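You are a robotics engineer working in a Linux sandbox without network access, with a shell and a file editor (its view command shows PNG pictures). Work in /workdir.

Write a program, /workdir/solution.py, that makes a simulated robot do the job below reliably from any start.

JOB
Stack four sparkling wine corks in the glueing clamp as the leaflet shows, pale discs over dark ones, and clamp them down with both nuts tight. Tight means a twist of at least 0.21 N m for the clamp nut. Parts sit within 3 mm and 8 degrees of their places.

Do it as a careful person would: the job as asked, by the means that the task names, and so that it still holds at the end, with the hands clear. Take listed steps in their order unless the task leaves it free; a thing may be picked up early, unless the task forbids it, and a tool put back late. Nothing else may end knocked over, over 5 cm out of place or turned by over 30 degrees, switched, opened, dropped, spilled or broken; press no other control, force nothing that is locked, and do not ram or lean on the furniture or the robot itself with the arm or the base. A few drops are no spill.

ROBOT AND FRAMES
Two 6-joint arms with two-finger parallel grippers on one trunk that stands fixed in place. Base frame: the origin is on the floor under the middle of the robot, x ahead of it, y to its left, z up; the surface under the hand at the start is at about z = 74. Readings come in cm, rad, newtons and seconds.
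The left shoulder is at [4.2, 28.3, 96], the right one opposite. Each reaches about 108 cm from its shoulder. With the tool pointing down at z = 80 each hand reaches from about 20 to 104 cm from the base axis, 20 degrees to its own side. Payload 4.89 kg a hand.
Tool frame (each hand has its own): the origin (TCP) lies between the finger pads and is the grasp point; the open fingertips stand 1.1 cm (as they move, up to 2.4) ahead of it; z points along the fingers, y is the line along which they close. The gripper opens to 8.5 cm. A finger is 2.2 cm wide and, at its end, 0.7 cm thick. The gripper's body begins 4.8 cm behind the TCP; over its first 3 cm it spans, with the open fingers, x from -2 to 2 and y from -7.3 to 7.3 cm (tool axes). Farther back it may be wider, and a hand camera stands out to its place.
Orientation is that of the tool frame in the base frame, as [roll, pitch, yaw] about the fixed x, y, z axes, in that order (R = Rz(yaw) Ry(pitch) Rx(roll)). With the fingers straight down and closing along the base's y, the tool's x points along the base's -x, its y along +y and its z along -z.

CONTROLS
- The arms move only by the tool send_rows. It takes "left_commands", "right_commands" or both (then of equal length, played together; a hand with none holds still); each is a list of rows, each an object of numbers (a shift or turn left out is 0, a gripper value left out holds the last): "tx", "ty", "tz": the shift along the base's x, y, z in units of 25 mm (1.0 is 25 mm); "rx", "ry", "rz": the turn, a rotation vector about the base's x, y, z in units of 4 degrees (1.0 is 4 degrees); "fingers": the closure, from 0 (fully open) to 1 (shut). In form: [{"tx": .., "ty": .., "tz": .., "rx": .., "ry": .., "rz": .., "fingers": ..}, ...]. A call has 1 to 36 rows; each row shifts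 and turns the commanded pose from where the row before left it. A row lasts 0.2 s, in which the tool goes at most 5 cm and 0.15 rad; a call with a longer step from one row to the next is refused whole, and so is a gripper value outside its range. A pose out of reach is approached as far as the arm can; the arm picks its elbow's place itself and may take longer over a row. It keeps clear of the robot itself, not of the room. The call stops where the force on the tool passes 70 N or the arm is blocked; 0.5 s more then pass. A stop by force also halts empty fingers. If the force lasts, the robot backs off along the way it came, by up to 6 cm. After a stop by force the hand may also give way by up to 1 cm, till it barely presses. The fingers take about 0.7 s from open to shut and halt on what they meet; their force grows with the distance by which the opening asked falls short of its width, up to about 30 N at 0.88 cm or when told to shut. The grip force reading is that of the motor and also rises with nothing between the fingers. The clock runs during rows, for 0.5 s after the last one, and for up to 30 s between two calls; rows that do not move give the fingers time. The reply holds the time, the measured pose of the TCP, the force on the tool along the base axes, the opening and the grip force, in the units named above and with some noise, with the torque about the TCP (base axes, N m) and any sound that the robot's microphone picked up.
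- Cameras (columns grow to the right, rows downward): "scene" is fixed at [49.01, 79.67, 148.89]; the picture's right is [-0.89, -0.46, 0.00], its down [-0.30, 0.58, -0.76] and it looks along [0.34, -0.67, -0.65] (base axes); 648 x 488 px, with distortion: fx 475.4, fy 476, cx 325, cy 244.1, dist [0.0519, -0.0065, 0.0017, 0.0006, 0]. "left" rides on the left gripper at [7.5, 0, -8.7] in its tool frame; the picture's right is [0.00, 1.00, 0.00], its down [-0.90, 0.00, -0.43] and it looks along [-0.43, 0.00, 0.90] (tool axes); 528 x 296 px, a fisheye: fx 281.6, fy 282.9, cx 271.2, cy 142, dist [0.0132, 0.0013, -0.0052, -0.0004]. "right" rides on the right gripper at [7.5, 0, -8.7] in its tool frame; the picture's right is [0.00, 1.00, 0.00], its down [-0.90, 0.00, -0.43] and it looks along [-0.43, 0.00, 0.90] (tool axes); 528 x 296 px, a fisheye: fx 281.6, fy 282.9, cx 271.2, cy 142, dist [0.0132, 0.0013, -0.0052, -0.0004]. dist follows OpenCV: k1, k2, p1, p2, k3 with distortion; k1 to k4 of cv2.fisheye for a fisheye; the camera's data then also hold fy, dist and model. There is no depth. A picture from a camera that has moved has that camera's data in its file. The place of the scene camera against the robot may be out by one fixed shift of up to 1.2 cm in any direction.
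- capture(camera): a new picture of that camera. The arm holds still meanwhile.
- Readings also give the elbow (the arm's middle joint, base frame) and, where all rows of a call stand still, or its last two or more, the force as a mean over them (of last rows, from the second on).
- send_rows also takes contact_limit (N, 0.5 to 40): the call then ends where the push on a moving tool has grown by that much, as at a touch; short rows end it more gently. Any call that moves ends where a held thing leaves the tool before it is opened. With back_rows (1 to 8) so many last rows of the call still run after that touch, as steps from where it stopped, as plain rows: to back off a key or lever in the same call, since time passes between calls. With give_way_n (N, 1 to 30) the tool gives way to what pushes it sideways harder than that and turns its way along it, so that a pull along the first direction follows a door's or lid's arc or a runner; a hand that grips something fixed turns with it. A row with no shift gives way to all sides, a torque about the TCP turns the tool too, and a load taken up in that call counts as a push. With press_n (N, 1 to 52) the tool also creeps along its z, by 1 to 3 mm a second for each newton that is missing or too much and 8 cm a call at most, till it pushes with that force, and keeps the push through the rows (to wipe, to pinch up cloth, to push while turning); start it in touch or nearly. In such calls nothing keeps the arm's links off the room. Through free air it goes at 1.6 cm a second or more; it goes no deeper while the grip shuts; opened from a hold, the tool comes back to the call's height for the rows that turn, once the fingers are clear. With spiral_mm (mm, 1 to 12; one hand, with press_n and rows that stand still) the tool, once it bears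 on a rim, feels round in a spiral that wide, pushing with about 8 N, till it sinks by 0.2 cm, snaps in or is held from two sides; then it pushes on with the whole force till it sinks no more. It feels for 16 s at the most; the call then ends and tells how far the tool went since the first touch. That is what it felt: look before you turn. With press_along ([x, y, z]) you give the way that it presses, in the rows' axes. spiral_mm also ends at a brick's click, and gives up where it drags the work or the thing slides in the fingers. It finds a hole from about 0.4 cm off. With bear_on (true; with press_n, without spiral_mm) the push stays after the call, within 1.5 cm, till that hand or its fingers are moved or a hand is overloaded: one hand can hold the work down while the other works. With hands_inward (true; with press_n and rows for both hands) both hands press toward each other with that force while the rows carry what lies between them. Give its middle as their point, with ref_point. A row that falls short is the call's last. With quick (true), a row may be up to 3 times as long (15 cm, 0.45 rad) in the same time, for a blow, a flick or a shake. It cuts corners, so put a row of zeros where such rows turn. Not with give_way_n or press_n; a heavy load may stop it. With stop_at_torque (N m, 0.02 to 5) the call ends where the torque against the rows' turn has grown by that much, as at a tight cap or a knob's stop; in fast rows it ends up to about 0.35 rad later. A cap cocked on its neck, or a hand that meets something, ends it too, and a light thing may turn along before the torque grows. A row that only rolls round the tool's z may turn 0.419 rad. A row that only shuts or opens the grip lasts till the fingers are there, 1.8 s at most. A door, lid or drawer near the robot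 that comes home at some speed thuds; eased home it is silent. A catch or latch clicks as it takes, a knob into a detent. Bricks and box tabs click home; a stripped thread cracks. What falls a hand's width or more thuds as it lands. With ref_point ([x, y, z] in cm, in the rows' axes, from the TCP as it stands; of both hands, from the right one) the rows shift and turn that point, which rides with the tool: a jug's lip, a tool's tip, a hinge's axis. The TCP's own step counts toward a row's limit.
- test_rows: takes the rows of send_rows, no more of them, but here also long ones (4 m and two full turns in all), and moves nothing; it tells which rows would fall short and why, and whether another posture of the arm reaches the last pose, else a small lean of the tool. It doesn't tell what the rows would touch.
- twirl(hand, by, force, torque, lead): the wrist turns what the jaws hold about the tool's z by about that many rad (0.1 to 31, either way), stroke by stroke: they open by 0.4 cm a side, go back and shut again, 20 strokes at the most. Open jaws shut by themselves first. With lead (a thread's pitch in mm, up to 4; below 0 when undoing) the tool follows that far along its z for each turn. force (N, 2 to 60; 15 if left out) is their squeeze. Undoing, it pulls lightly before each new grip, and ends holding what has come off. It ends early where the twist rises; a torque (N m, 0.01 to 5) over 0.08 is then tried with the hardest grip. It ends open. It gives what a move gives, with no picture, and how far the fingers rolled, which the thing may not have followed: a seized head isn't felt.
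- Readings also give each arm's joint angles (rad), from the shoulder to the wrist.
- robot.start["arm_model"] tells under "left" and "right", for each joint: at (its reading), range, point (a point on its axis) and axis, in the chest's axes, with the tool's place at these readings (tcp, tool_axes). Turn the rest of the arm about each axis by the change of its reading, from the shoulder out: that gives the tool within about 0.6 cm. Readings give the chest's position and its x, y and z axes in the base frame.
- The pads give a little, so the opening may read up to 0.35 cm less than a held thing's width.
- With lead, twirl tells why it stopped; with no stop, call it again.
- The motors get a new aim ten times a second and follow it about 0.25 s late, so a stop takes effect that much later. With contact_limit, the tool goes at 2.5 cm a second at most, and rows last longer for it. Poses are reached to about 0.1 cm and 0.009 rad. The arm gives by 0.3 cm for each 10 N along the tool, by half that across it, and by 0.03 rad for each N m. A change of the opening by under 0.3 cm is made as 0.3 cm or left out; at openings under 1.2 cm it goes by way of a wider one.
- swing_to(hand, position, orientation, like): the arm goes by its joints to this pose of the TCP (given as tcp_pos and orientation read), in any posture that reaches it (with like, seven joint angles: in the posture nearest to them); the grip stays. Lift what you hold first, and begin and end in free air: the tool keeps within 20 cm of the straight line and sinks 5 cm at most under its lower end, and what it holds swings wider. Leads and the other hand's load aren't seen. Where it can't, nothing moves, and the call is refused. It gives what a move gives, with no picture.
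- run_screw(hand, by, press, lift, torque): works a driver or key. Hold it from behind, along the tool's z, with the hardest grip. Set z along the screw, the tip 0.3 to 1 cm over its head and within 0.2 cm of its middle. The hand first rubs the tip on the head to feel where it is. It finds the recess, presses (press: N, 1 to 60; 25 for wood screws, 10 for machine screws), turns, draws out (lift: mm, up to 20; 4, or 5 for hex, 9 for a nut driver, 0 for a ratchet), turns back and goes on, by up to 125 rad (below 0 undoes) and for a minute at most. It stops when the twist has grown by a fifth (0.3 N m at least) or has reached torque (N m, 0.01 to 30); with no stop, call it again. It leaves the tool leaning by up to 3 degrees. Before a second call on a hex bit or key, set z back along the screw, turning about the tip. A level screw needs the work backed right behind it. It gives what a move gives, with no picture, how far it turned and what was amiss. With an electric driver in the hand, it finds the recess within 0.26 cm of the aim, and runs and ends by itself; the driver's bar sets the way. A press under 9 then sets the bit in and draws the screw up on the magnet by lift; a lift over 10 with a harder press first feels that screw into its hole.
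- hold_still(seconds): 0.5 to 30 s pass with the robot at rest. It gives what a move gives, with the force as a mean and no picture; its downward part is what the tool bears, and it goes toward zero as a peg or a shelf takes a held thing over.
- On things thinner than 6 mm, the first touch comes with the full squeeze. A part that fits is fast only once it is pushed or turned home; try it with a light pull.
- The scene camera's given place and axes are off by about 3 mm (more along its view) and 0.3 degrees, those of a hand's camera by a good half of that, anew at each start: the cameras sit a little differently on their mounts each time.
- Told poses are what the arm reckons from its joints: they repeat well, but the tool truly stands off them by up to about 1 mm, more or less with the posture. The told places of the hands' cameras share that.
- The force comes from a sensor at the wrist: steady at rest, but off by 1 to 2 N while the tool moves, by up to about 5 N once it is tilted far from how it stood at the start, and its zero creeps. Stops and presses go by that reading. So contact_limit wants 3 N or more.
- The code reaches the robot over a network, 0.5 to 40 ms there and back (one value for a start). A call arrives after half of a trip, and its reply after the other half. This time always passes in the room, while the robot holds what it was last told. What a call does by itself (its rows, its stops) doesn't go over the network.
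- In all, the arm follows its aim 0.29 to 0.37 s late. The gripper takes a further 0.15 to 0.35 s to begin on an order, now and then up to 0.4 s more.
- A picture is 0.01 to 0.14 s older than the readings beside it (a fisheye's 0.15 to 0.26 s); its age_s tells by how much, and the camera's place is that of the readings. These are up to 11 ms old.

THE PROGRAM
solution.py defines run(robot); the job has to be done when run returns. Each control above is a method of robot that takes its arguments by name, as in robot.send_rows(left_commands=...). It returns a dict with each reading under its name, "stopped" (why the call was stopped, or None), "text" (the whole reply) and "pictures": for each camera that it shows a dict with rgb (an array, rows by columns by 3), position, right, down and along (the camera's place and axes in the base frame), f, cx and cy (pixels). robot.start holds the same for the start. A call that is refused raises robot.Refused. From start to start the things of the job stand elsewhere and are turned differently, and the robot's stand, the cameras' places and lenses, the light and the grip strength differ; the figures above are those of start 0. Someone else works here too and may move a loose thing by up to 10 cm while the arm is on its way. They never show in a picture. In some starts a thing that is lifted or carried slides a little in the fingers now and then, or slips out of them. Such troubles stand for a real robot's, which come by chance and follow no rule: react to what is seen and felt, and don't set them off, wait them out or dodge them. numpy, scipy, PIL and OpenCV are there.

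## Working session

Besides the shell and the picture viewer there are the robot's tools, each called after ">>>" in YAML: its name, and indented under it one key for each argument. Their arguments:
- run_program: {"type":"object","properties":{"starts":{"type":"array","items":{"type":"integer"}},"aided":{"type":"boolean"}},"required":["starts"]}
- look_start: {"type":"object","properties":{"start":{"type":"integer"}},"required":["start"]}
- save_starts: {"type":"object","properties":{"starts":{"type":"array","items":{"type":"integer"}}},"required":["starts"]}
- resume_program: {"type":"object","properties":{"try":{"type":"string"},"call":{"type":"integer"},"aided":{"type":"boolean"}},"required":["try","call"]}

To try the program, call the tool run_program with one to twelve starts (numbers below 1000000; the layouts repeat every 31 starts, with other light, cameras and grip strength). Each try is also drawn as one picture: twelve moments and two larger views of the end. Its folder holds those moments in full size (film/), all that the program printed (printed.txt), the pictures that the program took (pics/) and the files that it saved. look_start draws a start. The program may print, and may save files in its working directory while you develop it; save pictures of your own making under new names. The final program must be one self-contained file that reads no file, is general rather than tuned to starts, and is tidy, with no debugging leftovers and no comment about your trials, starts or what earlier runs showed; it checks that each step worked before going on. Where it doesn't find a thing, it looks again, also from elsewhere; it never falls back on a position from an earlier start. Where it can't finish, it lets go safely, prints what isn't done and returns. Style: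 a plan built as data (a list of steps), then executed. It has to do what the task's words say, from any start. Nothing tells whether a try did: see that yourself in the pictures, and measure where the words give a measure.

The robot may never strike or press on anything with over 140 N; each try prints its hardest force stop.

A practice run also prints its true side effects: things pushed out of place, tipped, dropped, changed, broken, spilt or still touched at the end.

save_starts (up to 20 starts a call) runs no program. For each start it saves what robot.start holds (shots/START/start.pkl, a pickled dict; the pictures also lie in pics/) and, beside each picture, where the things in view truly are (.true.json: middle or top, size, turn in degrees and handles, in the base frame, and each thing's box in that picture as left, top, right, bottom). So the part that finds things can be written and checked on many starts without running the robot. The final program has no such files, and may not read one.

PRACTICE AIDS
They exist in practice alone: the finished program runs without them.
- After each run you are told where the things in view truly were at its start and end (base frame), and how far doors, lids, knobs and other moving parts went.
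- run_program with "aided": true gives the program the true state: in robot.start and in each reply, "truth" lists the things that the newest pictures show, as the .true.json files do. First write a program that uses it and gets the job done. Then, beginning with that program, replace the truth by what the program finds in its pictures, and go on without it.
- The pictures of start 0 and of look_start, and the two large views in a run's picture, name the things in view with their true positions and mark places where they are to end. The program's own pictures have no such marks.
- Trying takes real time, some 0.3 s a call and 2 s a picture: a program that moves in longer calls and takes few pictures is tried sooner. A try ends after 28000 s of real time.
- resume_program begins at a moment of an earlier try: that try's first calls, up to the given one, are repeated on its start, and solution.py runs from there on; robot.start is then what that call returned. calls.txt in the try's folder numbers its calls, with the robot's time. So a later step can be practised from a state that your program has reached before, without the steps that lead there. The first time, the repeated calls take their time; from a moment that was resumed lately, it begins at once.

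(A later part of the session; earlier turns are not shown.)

View /workdir/tmp/a.png

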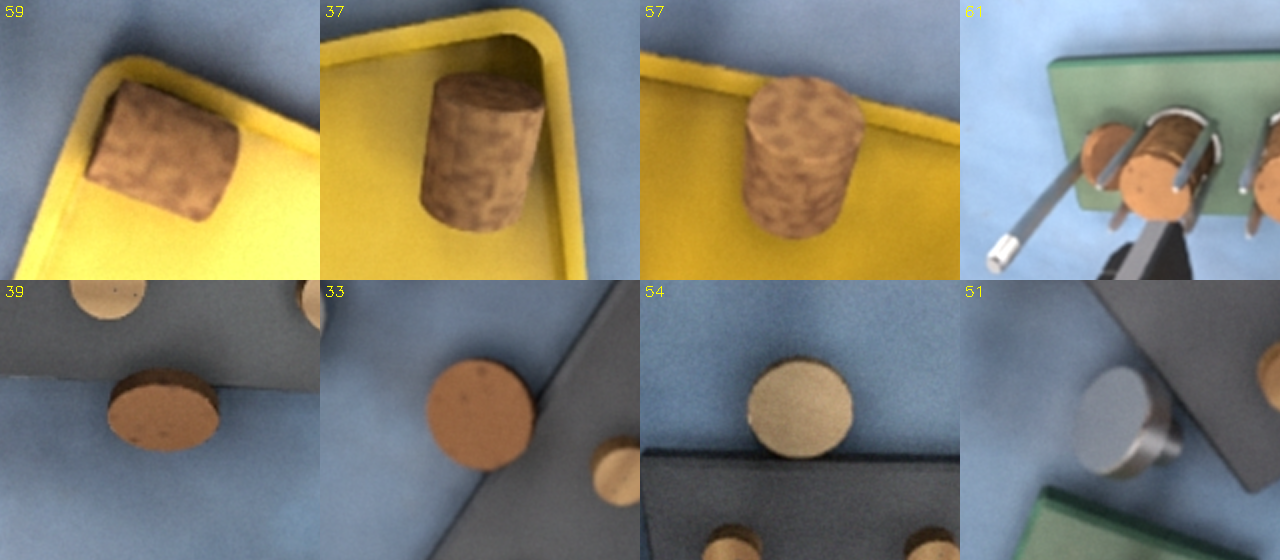

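```bash
cd /workdir && ls && ls src dev && wc -l src/*
```

```text
dev
pics
runs
shots
solution.py
src
start0
tmp
dev:
build.sh
cam.py
data.py
dry.py
ed.py
fault.py
mini.py
mkresume.py
mont.py
spy.py
sum.py
tcal.py
tfall.py
tfit.py
thover.py
thunt.py
tpad.py
tplan.py
tseat.py
tsurvey.py
tw.py
wrap.py
xlib.py

src:
a_head.py
b_tool.py
c_view.py
d_fit.py
e_survey.py
f_reach.py
g_hand.py
h_plan.py
i_job.py
  242 src/a_head.py
  109 src/b_tool.py
   89 src/c_view.py
   97 src/d_fit.py
  326 src/e_survey.py
  152 src/f_reach.py
  166 src/g_hand.py
  313 src/h_plan.py
  434 src/i_job.py
 1928 total
```

```bash
cd /workdir && cat src/a_head.py src/b_tool.py
```

```text
"""Stack four sparkling wine corks in the glueing clamp and clamp them down.

Lengths are in cm and angles in degrees, all in the robot's base frame.
"""
import contextlib
import copy
import itertools
import math
from dataclasses import dataclass, replace
from functools import cached_property, lru_cache, partial

import cv2
import numpy as np
from scipy import ndimage, optimize
from scipy.spatial.transform import Rotation

# ---------------------------------------------------------------- the things

TABLE = 74.0
UP = np.array([0.0, 0.0, 1.0])

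# Length, width and height of the flat things.
SLAB_SIZE = {"base": (30.0, 8.0, 1.0), "bar": (29.2, 3.0, 1.2),
             "cork tray": (19.0, 18.0, 1.5), "disc tray": (23.2, 12.6, 1.0)}
CORK_TRAY_FLOOR = TABLE + 0.4
PEDESTAL_TOP = TABLE + 1.8
PEDESTAL_RADIUS = 0.75

# The clamp: places along its base, and heights.
CAGES = (-8.4, -2.8, 2.8, 8.4)
STUDS = (-12.8, 12.8)
PLACES = {**dict.fromkeys(("body", "dark disc", "pale disc", "pad"), CAGES[::-1]), "bar": (0.0,), "nut": STUDS[::-1]}
PIN_OFFSET = (1.56, 0.98)
PIN_TOP = TABLE + 7.2
STUD_TOP = TABLE + 11.0
SEAT = {"body": TABLE + 1.4, "dark disc": TABLE + 5.0, "pale disc": TABLE + 5.6, "pad": TABLE + 6.2,
        "bar": TABLE + 8.6, "nut": TABLE + 9.8}
NUT_START = SEAT["nut"] + 0.62

# The round parts. A rim is a radius, a height and the way that its face looks.
RADIUS = 1.5
BOSS_RADIUS = 0.7
FLANGE = 0.9
SHINY = ("pad", "nut")
HEIGHT = {"body": 3.6, "dark disc": 0.6, "pale disc": 0.6, "pad": 2.4, "nut": 1.4}
RIMS = {kind: [(RADIUS, height, 1), (RADIUS, 0.0, -1)] for kind, height in HEIGHT.items()}
RIMS["pad"] = [(RADIUS, FLANGE, 1), (RADIUS, 0.0, -1), (BOSS_RADIUS, HEIGHT["pad"], 1)]
RIMS["nut"].append((0.43, HEIGHT["nut"], 1))
FLANKS = {kind: [(RADIUS, 0.0, rims[0][1])] for kind, rims in RIMS.items()}
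FLANKS["pad"].append((BOSS_RADIUS, FLANGE, HEIGHT["pad"]))

# The tilts at which a fallen part comes to rest: leaning on something, on its side, or upside down.
REST_TILTS = {"body": (20, 90), "dark disc": (20, 38, 56), "pale disc": (20, 38, 56), "pad": (22, 118, 180),
              "nut": (22, 90)}


class Trouble(Exception):
    """A step that did not work out."""


def heading(degrees):
    """The level unit vector that points this way."""
    return np.array([math.cos(math.radians(degrees)), math.sin(math.radians(degrees))])


def bearing(vector):
    return math.degrees(math.atan2(vector[1], vector[0]))


def wrap(degrees, period=360.0):
    return (degrees + period / 2) % period - period / 2


def at_height(xy, z):
    xy = np.asarray(xy, float)
    return np.concatenate([xy, np.broadcast_to(z, xy.shape[:-1])[..., None]], -1)


def distance(a, b):
    return float(np.linalg.norm(np.asarray(a)[:2] - np.asarray(b)[:2]))


def unit(vectors):
    return vectors / (np.linalg.norm(vectors, axis=-1, keepdims=True) + 1e-12)


def circle(radius, count):
    angle = np.arange(count) * 2 * math.pi / count
    return radius * np.stack([np.cos(angle), np.sin(angle)], -1)


def square(half, step):
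    """The points of a square grid round the origin."""
    line = step * np.arange(-round(half / step), round(half / step) + 1)
    return np.stack(np.meshgrid(line, line, indexing="ij"), -1)


def box_points(boxes, spacing):
    """Points that fill these boxes (each given by its x, y and z ranges), their faces included."""
    grids = [np.meshgrid(*(np.linspace(low, high, 1 + math.ceil((high - low) / spacing)) for low, high in box))
             for box in boxes]
    return np.concatenate([np.stack(grid, -1).reshape(-1, 3) for grid in grids])


@dataclass(eq=False)
class Slab:
    """A rectangular thing that lies flat."""
    kind: str
    xy: np.ndarray
    yaw: float
    foot: float = TABLE
    tilt = 0.0
    has_yaw = True

    @property
    def size(self):
        return SLAB_SIZE[self.kind]

    @property
    def top(self):
        return self.foot + self.size[2]

    def point(self, along, across=0.0):
        along, across = np.asarray(along)[..., None], np.asarray(across)[..., None]
        return self.xy + along * heading(self.yaw) + across * heading(self.yaw + 90)

    def local(self, xy):
        offset = np.asarray(xy) - self.xy
        return offset @ heading(self.yaw), offset @ heading(self.yaw + 90)

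    def outside(self, xy):
        """How far these points lie outside the outline; below zero within it."""
        along, across = self.local(xy)
        return np.maximum(np.abs(along) - self.size[0] / 2, np.abs(across) - self.size[1] / 2)

    def moved(self, change):
        return replace(self, xy=self.xy + change[:2], yaw=self.yaw + change[2])

    def way_to(self, other, count):
        change = np.array([*(other.xy - self.xy), other.yaw - self.yaw])
        return [self.moved(change * share) for share in np.linspace(0.0, 1.0, count)]

    def body(self):
        """Points all over its faces."""
        local = box_points([[(-size / 2, size / 2) for size in self.size]], 0.6)
        return at_height(self.point(local[:, 0], local[:, 1]), local[:, 2] + (self.foot + self.top) / 2)

    def edges(self, eye):
        """Points on the outline as it is seen from there, and the edge's direction at each."""
        points, directions = [], []
        for side in range(4):
            out, run = heading(self.yaw + 90 * side), heading(self.yaw + 90 * side + 90)
            middle, half = self.xy + out * self.size[side % 2] / 2, self.size[1 - side % 2] / 2 - 0.4
            line = middle + np.linspace(-half, half, 36 if side % 2 else 16)[:, None] * run
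            points.append(at_height(line, self.foot if (eye[:2] - middle) @ out > 0 else self.top))
            directions.append(np.broadcast_to(at_height(run, 0.0), points[-1].shape))
        return np.concatenate(points), np.concatenate(directions)


@dataclass(eq=False)
class Part:
    """A round part: the point that it stands over, and how far and which way its axis is tipped."""
    kind: str
    p: np.ndarray
    tilt: float = 0.0
    yaw: float = 0.0

    @property
    def xy(self):
        return self.p[:2]

    @property
    def foot(self):
        return self.p[2]

    @property
    def top(self):
        return self.body()[:, 2].max()

    @property
    def has_yaw(self):
        return self.tilt % 180 != 0

    @cached_property
    def axis(self):
        cosine, sine = heading(self.tilt)
        return at_height(sine * heading(self.yaw), cosine)

    @cached_property
    def middle(self):
        """The middle of its widest piece."""
        cosine, sine = heading(self.tilt)
        half = RIMS[self.kind][0][1] / 2
        return self.p + UP * max(radius * sine - (height - half) * cosine for radius, height, _ in RIMS[self.kind])

    def on_axis(self, height):
        return self.middle + np.multiply.outer(height - RIMS[self.kind][0][1] / 2, self.axis)

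    def moved(self, change):
        return replace(self, p=self.p + at_height(change[:2], 0.0), yaw=self.yaw + sum(change[2:]))

    def spokes(self, count):
        """Unit vectors all round its axis."""
        level = at_height(heading(self.yaw + 90), 0.0)
        return circle(1.0, count) @ np.array([level, np.cross(self.axis, level)])

    def body(self):
        """Points round its rims."""
        return np.concatenate([self.on_axis(height) + radius * self.spokes(16)
                               for radius, height, _ in RIMS[self.kind]])

    def edges(self, eye):
        """Points on the outlines that can be seen from there, and the outline's direction at each."""
        points, directions = [], []
        for radius, height, face in RIMS[self.kind]:
            out = self.spokes(round(32 * radius))
            sight = unit(eye - self.on_axis(height))
            shown = out[(face * self.axis @ sight > 0) | (out @ sight > 0.1)]
            points.append(self.on_axis(height) + radius * shown)
            directions.append(np.cross(self.axis, shown))
        if self.tilt:
            aside = unit(np.cross(self.axis, eye - self.middle))
            for (radius, low, high), side in itertools.product(FLANKS[self.kind], (-1, 1)):
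                points.append(self.on_axis(np.arange(low + 0.1, high, 0.2)) + side * radius * aside)
                directions.append(np.broadcast_to(side * self.axis, points[-1].shape))
        points, directions = np.concatenate(points), np.concatenate(directions)
        shown = ~self.hides(points, eye)
        return points[shown], directions[shown]

    def hides(self, points, eye):
        """Which of these points lie behind its widest piece."""
        share = (self.middle - points) @ self.axis / ((eye - points) @ self.axis + 1e-9)
        crossing = points + share[:, None] * (eye - points)
        return (share > 0) & (np.linalg.norm(crossing - self.middle, axis=-1) < RADIUS - 0.05)


def seated(base, kind, along):
    """A thing of this kind as it sits in the clamp; a nut as it sits at the start of its thread."""
    if kind == "bar":
        return replace(base, kind=kind, foot=SEAT[kind])
    return Part(kind, at_height(base.point(along), NUT_START if kind == "nut" else SEAT[kind]))


# ---------------------------------------------------------------- the hand

TOOL_LENGTH = 24.2
CAMERA_PLACE = np.array([7.5, 0.0, -8.7])
CAMERA_SIGHT = np.array([-0.43, 0.0, 0.9])
FULL_OPENING = 8.5


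@dataclass(eq=False)
class Pose:
    """A place of the TCP. The tool leans about its closing axis, its tips toward yaw."""
    p: np.ndarray
    yaw: float = 0.0
    lean: float = 0.0

    @cached_property
    def axes(self):
        (x, y), (cosine, sine) = heading(self.yaw), heading(self.lean)
        return np.array([[-x * cosine, -y, x * sine], [-y * cosine, x, y * sine], [-sine, 0.0, -cosine]])

    @property
    def wrist(self):
        return self.p - TOOL_LENGTH * self.axes[:, 2]

    def shifted(self, xy=(0.0, 0.0), z=0.0):
        return replace(self, p=self.p + at_height(xy, z))

    def at(self, z):
        return replace(self, p=at_height(self.p[:2], z))

    def toward(self, other, share):
        """A pose on the way to the other, on which the wrist goes straight as seen from above."""
        pose = Pose(self.p + share * (other.p - self.p), self.yaw + share * (other.yaw - self.yaw),
                    self.lean + share * (other.lean - self.lean))
        return pose.shifted((self.wrist + share * (other.wrist - self.wrist) - pose.wrist)[:2])

    def way_to(self, other, step):
        """The poses up to the other one, at most so far and 7.5 degrees apart."""
        turn = math.hypot(other.yaw - self.yaw, other.lean - self.lean)
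        for count in itertools.count(max(1, math.ceil(turn / 7.5))):
            way = [self.toward(other, i / count) for i in range(count + 1)]
            if np.linalg.norm(np.diff([pose.p for pose in way], axis=0), axis=1).max() <= step:
                return way[1:]


def tip_length(opening):
    """How far the fingertips stand ahead of the TCP; they swing on links."""
    link = 5.715
    return 2.4 - link + math.sqrt(link ** 2 - (opening / 2 - 0.6) ** 2)


def hand_boxes(opening):
    """The gripper with its cameras as boxes (x, y and z ranges) in the tool frame."""
    tip, half = tip_length(opening), opening / 2
    boxes = [((-2.0, 2.0), (-3.8, 3.8), (-10.0, -4.8)), ((-3.8, 3.8), (-4.2, 4.2), (-20.0, -10.0)),
             ((-5.7, -3.0), (-2.2, 2.2), (-12.0, -8.3)), ((3.8, 9.8), (-1.8, 1.8), (-12.0, -8.3))]
    for side in (-1, 1):
        for x, y, z in (((-1.1, 1.1), (half, half + 0.75), (tip - 1.0, tip)),
                        ((-1.1, 1.1), (half, half + 1.1), (tip - 4.2, tip - 1.0)),
                        ((-2.0, 2.0), (max(half - 1.0, 1.0), half + 3.2), (-5.0, tip - 4.2)),
                        ((-1.5, 1.5), (3.0, max(half + 3.2, 5.6 + half / 3)), (-6.4, -4.8)),
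                        ((-1.5, 1.5), (3.0, 7.3), (-9.0, -6.4))):
            boxes.append((x, tuple(sorted((side * y[0], side * y[1]))), z))
    return boxes


@lru_cache
def hand_points(opening):
    return box_points(hand_boxes(opening), 0.9)


# For each kind: the width that is gripped, and above the foot the height of the grip and of the fingertips.
GRIP = {"body": (3.0, 2.6, 1.4), "dark disc": (3.0, 0.3, -0.7), "pale disc": (3.0, 0.3, -0.7),
        "pad": (1.45, 2.0, 1.0), "nut": (3.0, 1.1, 0.2), "bar": (3.0, 0.95, 0.2)}
GRIP_PLAY = 1.1
GAUGE_OPENING = 5.5
MOUTH_GAP = 1.4


def aimed(point, gap, yaw, lean):
    """The pose in which the hand's camera looks straight at this point from so far."""
    return Pose(point - Pose(point, yaw, lean).axes @ (CAMERA_PLACE + gap * CAMERA_SIGHT), yaw, lean)


def pinch(point, lowest, width, yaw, lean):
    """The pose that has this point between the fingers, with the fingertips down to that height."""
    cosine, sine = heading(abs(lean))
    depth = (point[2] - lowest - 1.1 * sine) / cosine
    return Pose(point + (depth - tip_length(width)) * Pose(point, yaw, lean).axes[:, 2], yaw, lean)


def poke(xy, height, yaw, lean=0.0):
    """The pose in which the shut fingers end at this place, with their lower edge if they lean."""
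    edge = np.array([1.1 * np.sign(round(lean)), 0.0, tip_length(0.0)])
    return Pose(at_height(xy, height) - Pose(UP, yaw, lean).axes @ edge, yaw, lean)


def grip_width(thing):
    return 2 * RADIUS if thing.tilt else GRIP[thing.kind][0]


def grasp(thing, yaw, lean, floor=-np.inf):
    """The pose in which the fingers hold this thing, their tips clear of the floor."""
    if thing.tilt:
        return pinch(thing.middle, max(thing.foot + 0.15, thing.middle[2] - 1.6), grip_width(thing), yaw, lean)
    width, height, tips = GRIP[thing.kind]
    return pinch(at_height(thing.xy, thing.foot + height), max(thing.foot + tips, floor + 0.1), width, yaw, lean)
```

```bash
cd /workdir && cat src/c_view.py src/d_fit.py src/f_reach.py
```

```text
# ---------------------------------------------------------------- pictures

TABLE_TINT = np.array([0.85, 0.99, 1.16])


class View:
    """A picture from a hand's fisheye camera. The mount error (shift, turn) is in the camera's axes."""

    def __init__(self, picture, in_the_way, mount_error):
        self.picture = picture
        self.focus = np.array([picture["f"], picture["fy"]])
        self.centre = np.array([picture["cx"], picture["cy"]]) - 0.5
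        left, _, right = np.linalg.svd([picture["right"], picture["down"], picture["along"]])
        self.told_axes = left @ right
        self.mount(mount_error)
        self.rgb = self.balanced(np.asarray(picture["rgb"], np.float32))
        tone = cv2.GaussianBlur(np.sqrt(self.rgb + 10.0), (0, 0), 0.8)
        self.slopes = [cv2.Sobel(tone, cv2.CV_32F, 1 - i, i, scale=1 / 8) for i in (0, 1)]
        self.clear = self.past(in_the_way)

    def mount(self, error):
        self.mount_error = error
        self.origin = np.asarray(self.picture["position"], float) + error[:3] @ self.told_axes
        self.axes = Rotation.from_rotvec(error[3:]).as_matrix() @ self.told_axes

    @staticmethod
    def balanced(rgb):
        """Takes the colour cast out, going by the blue table; what is overexposed stays white."""
        pixels = rgb[::4, ::4].reshape(-1, 3)
        table = pixels[(pixels[:, 2] > 1.15 * pixels[:, 0]) & (pixels[:, 2] > 90) & (pixels[:, 2] < 245)]
        if len(table) < 200:
            return rgb
        gain = np.sqrt(TABLE_TINT / np.median(table / table.mean(1, keepdims=True), 0))
        return np.minimum(rgb * np.float32(gain / gain.min()), 255.0)

    def past(self, bodies):
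        """The pixels that look past these bodies, each given by points."""
        clear = np.zeros(self.rgb.shape[:2], np.uint8)
        clear[2:-2, 2:-2] = 1
        for points in bodies:
            cv2.fillConvexPoly(clear, cv2.convexHull(np.round(self.project(points)).astype(np.int32)), 0)
        return cv2.erode(clear, np.ones((9, 9), np.uint8), borderValue=1).astype(np.float32)

    def project(self, points):
        local = (np.asarray(points, float) - self.origin) @ self.axes.T
        k1, k2, k3, k4 = self.picture["dist"]
        radius = np.hypot(local[..., 0], local[..., 1]) + 1e-9
        angle = np.arctan2(radius, local[..., 2])
        squared = angle * angle
        bent = angle * (1.0 + squared * (k1 + squared * (k2 + squared * (k3 + squared * k4))))
        return local[..., :2] * (bent / radius)[..., None] * self.focus + self.centre

    @staticmethod
    def read(image, pixels):
        grid = np.clip(pixels, -100, 2000).astype(np.float32).reshape(len(pixels), -1, 2)
        values = cv2.remap(image, grid, None, cv2.INTER_LINEAR)
        return values.reshape(pixels.shape[:-1] + image.shape[2:])

    def colours(self, points):
        """The colours at these points, and whether the camera has a clear sight of them."""
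        pixels = self.project(points)
        return self.read(self.rgb, pixels), self.read(self.clear, pixels) > 0.99

    def detail(self, points):
        """Pixels to a square cm of a level surface at these points."""
        offset = self.origin - points
        return self.focus[0] ** 2 * np.abs(offset[..., 2]) / np.linalg.norm(offset, axis=-1) ** 3

    def normals(self, points, directions):
        """The directions across these edges in the picture; outward where they run anticlockwise."""
        run = unit(self.project(points + 0.05 * directions) - self.project(points))
        return np.stack([-run[..., 1], run[..., 0]], -1)

    def slope(self, pixels, normals):
        """How fast the colour changes at these pixels along the normals."""
        return sum(self.read(self.slopes[i], pixels) * normals[..., i, None] for i in (0, 1))


def tints(colour):
    """Warmth (red over blue), greenness and brightness of colours."""
    red, green, blue = np.moveaxis(colour, -1, 0)
    total = red + green + blue + 20.0
    return (red - blue) / total, (2 * green - red - blue) / total, total / 3


def ramp(value, low, high):
    return np.clip((value - low) / (high - low), 0.0, 1.0)


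# ---------------------------------------------------------------- fitting shapes to edges

# The change of colour from a thing to the table round it: at its upper edges, and at its foot.
CONTRAST = {"base": ([0.0, -1.0, 1.0], [0.3, 0.6, 0.1]), "bar": ([-0.7, 0.0, 0.7], [-0.7, 0.0, 0.7])}


def support(view, thing, shifts):
    """For each shift of the thing, how well its edges show in the picture, from 0 to 1."""
    points, directions = thing.edges(view.origin)
    normals = view.normals(points, directions)
    pixels = view.project(points + at_height(shifts, 0.0)[:, None])
    across = np.linalg.norm(view.slope(pixels, normals), axis=-1)
    along = np.linalg.norm(view.slope(pixels, normals[:, ::-1] * [1, -1]), axis=-1)
    strength = np.maximum(across - 1.5 * along, 0.0)
    clear = view.read(view.clear, pixels) > 0.99
    return (clear * strength / (strength + 0.15)).sum(1) / np.maximum(clear.sum(1), 0.7 * len(points))


def trace(view, thing, reach, bloom):
    """Finds the thing's edges within so many pixels: their pixels, normals and weights.

    Blur and glare make all edges lie outward by some pixels, the bloom.
    """
    points, directions = thing.edges(view.origin)
    normals = view.normals(points, directions)
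    steps = bloom + np.arange(-reach, reach + 0.1, 0.25)
    pixels = view.project(points)[:, None] + steps[:, None] * normals[:, None]
    slope = view.slope(pixels, normals[:, None])
    if thing.kind in CONTRAST:
        strength = (slope * np.where(points[:, None, 2:] > thing.foot, *CONTRAST[thing.kind])).sum(-1)
    else:
        strength = np.linalg.norm(slope, axis=-1)
    best, rows = strength.argmax(1), np.arange(len(points))
    peak = strength[rows, best]
    crest = np.maximum(strength - 0.7 * peak[:, None], 0.0) * (np.abs(steps - steps[best, None]) <= 1.5)
    found = (crest[..., None] * pixels).sum(1) / (crest.sum(1)[:, None] + 1e-9)
    clear = view.read(view.clear, pixels).min(1) > 0.99
    weights = ramp(peak, 0.06, 0.25) * clear * (best > 0) * (best < len(steps) - 1)
    return points, found, normals, weights, clear


def gaps(view, thing, traced, change):
    """How many pixels the traced edges lie off those of the thing, were it shifted and turned so."""
    points, found, normals = traced[:3]
    offset, (cosine, sine) = points[:, :2] - thing.xy, heading(change[2] * thing.has_yaw)
    moved = at_height(thing.xy + change[:2] + offset @ [[cosine, sine], [-sine, cosine]], points[:, 2])
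    return ((view.project(moved) - found) * normals).sum(-1)


def adjust(views, things, reaches, leeway, mount_error=None):
    """Moves the things onto their edges in the views, and with a mount error to begin with, fits that too.

    Returns the things, the share of their visible edges that agree in the worst view, and the mount error.
    """
    count = len(things)
    spread = np.concatenate([np.tile([leeway, leeway, 3 * leeway], count), [0.5], [0.15] * 3, [0.003] * 3])
    extra = [0.0] if mount_error is None else [0.0, *mount_error]
    for reach in reaches:
        traces = [(view, i, trace(view, things[i], reach, extra[0])) for view in views for i in range(count)]

        def misfits(change):
            for view in views if mount_error is not None else ():
                view.mount(change[-6:])
            return [gaps(view, things[i], traced, change[3 * i:3 * i + 3]) + change[3 * count]
                    for view, i, traced in traces]

        weights, clear = (np.concatenate([traced[i] for _, _, traced in traces]) for i in (3, 4))
        shown_in = np.concatenate([[views.index(view)] * len(traced[0]) for view, _, traced in traces])
        change = optimize.least_squares(
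            lambda x: np.concatenate([np.concatenate(misfits(x)) * weights, 0.3 * x / spread[:len(x)]]),
            np.concatenate([np.zeros(3 * count), extra]), loss="soft_l1", f_scale=0.4, x_scale="jac",
            ftol=1e-4, max_nfev=20).x
        agreeing = (np.abs(np.concatenate(misfits(change))) < 1.0) & (weights > 0.3)
        share = (np.bincount(shown_in, agreeing) / np.maximum(np.bincount(shown_in, clear), 20)).min()
        things = [thing.moved(change[3 * i:3 * i + 3]) for i, thing in enumerate(things)]
        extra = change[3 * count:]
    return things, share, extra[1:]


def fit(views, thing, reaches, leeway=3.0):
    """The thing moved onto its edges in the views, and the share of them that agree."""
    things, share, _ = adjust(views, [thing], reaches, leeway)
    return things[0], share


def search(views, part, within, step=0.125):
    """The best place for the part within so far of where it is thought to be, and its support."""
    shifts = square(within, step)
    scores, weight = np.zeros(shifts.shape[:2]), 1e-9
    for view in views:
        score = support(view, part, shifts.reshape(-1, 2)).reshape(scores.shape)
        if len(views) > 1:
            score = 0.2 * score + 0.8 * ndimage.maximum_filter(score, 3)
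        scores, weight = scores + view.detail(part.p) * score, weight + view.detail(part.p)
    best = np.unravel_index(scores.argmax(), scores.shape)
    return part.moved(shifts[best]), float(scores[best] / weight)


# ---------------------------------------------------------------- reach and room

WRIST_ASIDE = 13.35
WRIST_LINK = 10.0
LONGEST_SPAN = 80.6
WIDEST_ROLL = 162.0
LINK_RADIUS = 6.0

# The room that is kept beside things: as a rule, and where nothing else will do.
MARGINS = (0.4, 0.05)


def grown(heights, radius):
    """The heights spread out by about this radius."""
    steps = round(radius / CELL)
    corners = round(0.414 * steps)
    heights = cv2.dilate(heights, np.ones((2 * corners + 1, 2 * corners + 1), np.uint8))
    return cv2.dilate(heights, round_kernel(CELL), iterations=steps - corners)


class Relief:
    """The heights of all that stands on the table, but for the things, cages and studs left out."""

    def __init__(self, bench, without=(), margin=MARGINS[0]):
        self.heights, self.margin = bench.fixed.astype(np.float32), margin
        for slab in bench.slabs.values():
            if slab not in without:
                self.add_slab(slab)
        for xy in bench.pedestals():
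            self.add_round(xy, PEDESTAL_RADIUS, PEDESTAL_TOP)
        for part in bench.parts:
            if part not in without:
                self.add_round(part.xy, max(distance(point, part.xy) for point in part.body()), part.top + 0.2)
        if "base" in bench.slabs and bench.base not in without:
            self.add_clamp(bench, without)

    def add(self, xy, extent, outside, top):
        (x0, x1), (y0, y1) = cells([xy - extent - 1.0, xy + extent + 1.0])
        window = self.heights[x0:x1, y0:y1]
        np.maximum(window, np.where(outside(GRID[x0:x1, y0:y1]) < self.margin, top, TABLE), out=window)

    def add_round(self, xy, radius, top):
        self.add(xy, radius, lambda points: np.linalg.norm(points - xy, axis=-1) - radius, top)

    def add_slab(self, slab):
        extent = math.hypot(*slab.size[:2]) / 2
        if slab.kind == "cork tray":
            self.add(slab.xy, extent, slab.outside, CORK_TRAY_FLOOR)
            self.add(slab.xy, extent, lambda points: np.abs(slab.outside(points) + 0.5) - 0.5, slab.top)
        else:
            self.add(slab.xy, extent, slab.outside, slab.top)

    def add_clamp(self, bench, without):
        for along, stack in zip(CAGES, bench.stacks):
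            if along not in without:
                for sign in itertools.product((-1, 1), repeat=2):
                    self.add_round(bench.base.point(*(np.multiply(sign, PIN_OFFSET) + [along, 0])), 0.2, PIN_TOP + 0.2)
                for kind in stack:
                    self.add_round(bench.base.point(along), GRIP[kind][0] / 2, SEAT[kind] + HEIGHT[kind])
        for along in STUDS:
            if along not in without:
                self.add_round(bench.base.point(along), 1.5 if bench.bar_on else 0.4, STUD_TOP + 0.3)
        if bench.bar_on:
            self.add_slab(seated(bench.base, "bar", 0.0))

    def add_arm(self, arm, pose):
        for point in (*arm.links(pose), pose.p, (pose.p + pose.wrist) / 2, pose.p + pose.axes @ CAMERA_PLACE):
            self.add_round(point[:2], LINK_RADIUS, TALL)
        return self

    @cached_property
    def wide(self):
        """The heights with room to spare, for travelling."""
        return grown(self.heights, 1.0) + 0.8

    @cached_property
    def widest(self):
        """The heights that the middles of the arm's links must stay above."""
        return grown(self.heights, LINK_RADIUS) + LINK_RADIUS

    def under(self, pose, shape, travelling=False):
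        """The room under a shape that rides on the tool."""
        return height_above(self.wide if travelling else self.heights, pose.p + shape @ pose.axes.T)


def height_above(heights, points):
    return float((points[:, 2] - heights[cells(points)]).min())


@dataclass(eq=False)
class Arm:
    """The geometry of an arm; its wrist lies aside of its plane, toward the robot's middle."""
    shoulder: np.ndarray

    def facing(self, wrist):
        offset = wrist[:2] - self.shoulder[:2]
        return bearing(offset) + np.sign(self.shoulder[1]) * math.degrees(math.asin(WRIST_ASIDE / math.hypot(*offset)))

    def links(self, pose):
        """Points in the wrist's three joints and in the forearm."""
        wrist = pose.wrist
        (x, y), (a, b, c) = heading(self.facing(wrist)), pose.axes[:, 2]
        second = wrist - WRIST_LINK * unit(np.array([-c * x, -c * y, a * x + b * y]))
        first = second + np.sign(self.shoulder[1]) * WRIST_ASIDE * np.array([-y, x, 0.0])
        return np.array([wrist, second, first, *(first + share * (self.shoulder - first) for share in (0.1, 0.2))])

    def roll(self, pose):
        """About how far the wrist is rolled from its middle position."""
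        return wrap(pose.yaw - self.facing(pose.wrist))

    def unwound(self, pose):
        """The same pose, its yaw counted as the wrist has to roll to it."""
        return replace(pose, yaw=self.facing(pose.wrist) + self.roll(pose))

    def slack(self, pose):
        """How much longer the arm could stretch in this pose; below zero where it is out of reach."""
        wrist, second, first = self.links(pose)[:3]
        roll = math.degrees(math.acos(np.clip((second - wrist) @ pose.axes[:, 0] / WRIST_LINK, -1.0, 1.0)))
        return LONGEST_SPAN - float(np.linalg.norm(first - self.shoulder)) if roll < WIDEST_ROLL else -99.0

    def ease(self, pose, relief, travelling=False):
        """How far the arm stays within its reach, and its links clear of things."""
        return min(self.slack(pose) + 0.6 * travelling, height_above(relief.widest, self.links(pose)))

    def room(self, pose, relief, shape, travelling=False):
        """The same with this shape on its tool."""
        ease = self.ease(pose, relief, travelling)
        return ease if ease < -1.0 else min(ease, relief.under(pose, shape, travelling))

    def drawn_in(self, pose, slack):
        """The pose, taken toward the shoulder if it has less slack than this."""
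        by = np.clip(slack - self.slack(pose), 0.0, slack + 4.0)
        return pose.shifted(by * unit(self.shoulder[:2] - pose.wrist[:2]))

    def route(self, start, goal, relief, shape):
        """The corners of a clear and low way from one pose to the other. Near either, less room will do."""
        def passable(pose, near):
            return self.ease(pose, relief, True) >= least_ease and (relief.under(pose, shape, True) >= 0.0 or any(
                distance(pose.p, end.p) < near and relief.under(pose, shape) >= least for end, least in tight.items()))

        start, goal = self.unwound(start), self.unwound(goal)
        least_ease = min(0.0, *(self.ease(end, relief, True) - 0.05 for end in (start, goal)))
        tight = {end: min(0.0, relief.under(end, shape) - 0.05) for end in (start, goal)}
        detours = sorted(itertools.product((-1, 0, 2, 4.5, 7, 10, 14), (-0.4, 2, 4, 7, 14)), key=sum)
        for near, (rise, slack) in itertools.product((2.5, 15.0), detours):
            ends = [pose if rise < 0 else pose.at(max(start.p[2], goal.p[2]) + rise) for pose in (start, goal)]
            corners = [start, *(self.drawn_in(pose, slack) for pose in ends), goal]
            legs = list(zip(corners, corners[1:]))
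            if all(passable(pose, near) for a, b in legs for pose in a.way_to(b, 1.5)):
                return [b for a, b in legs if np.linalg.norm(b.p - a.p) > 0.01] or [goal]
        raise Trouble("there is no clear way for the hand")
```

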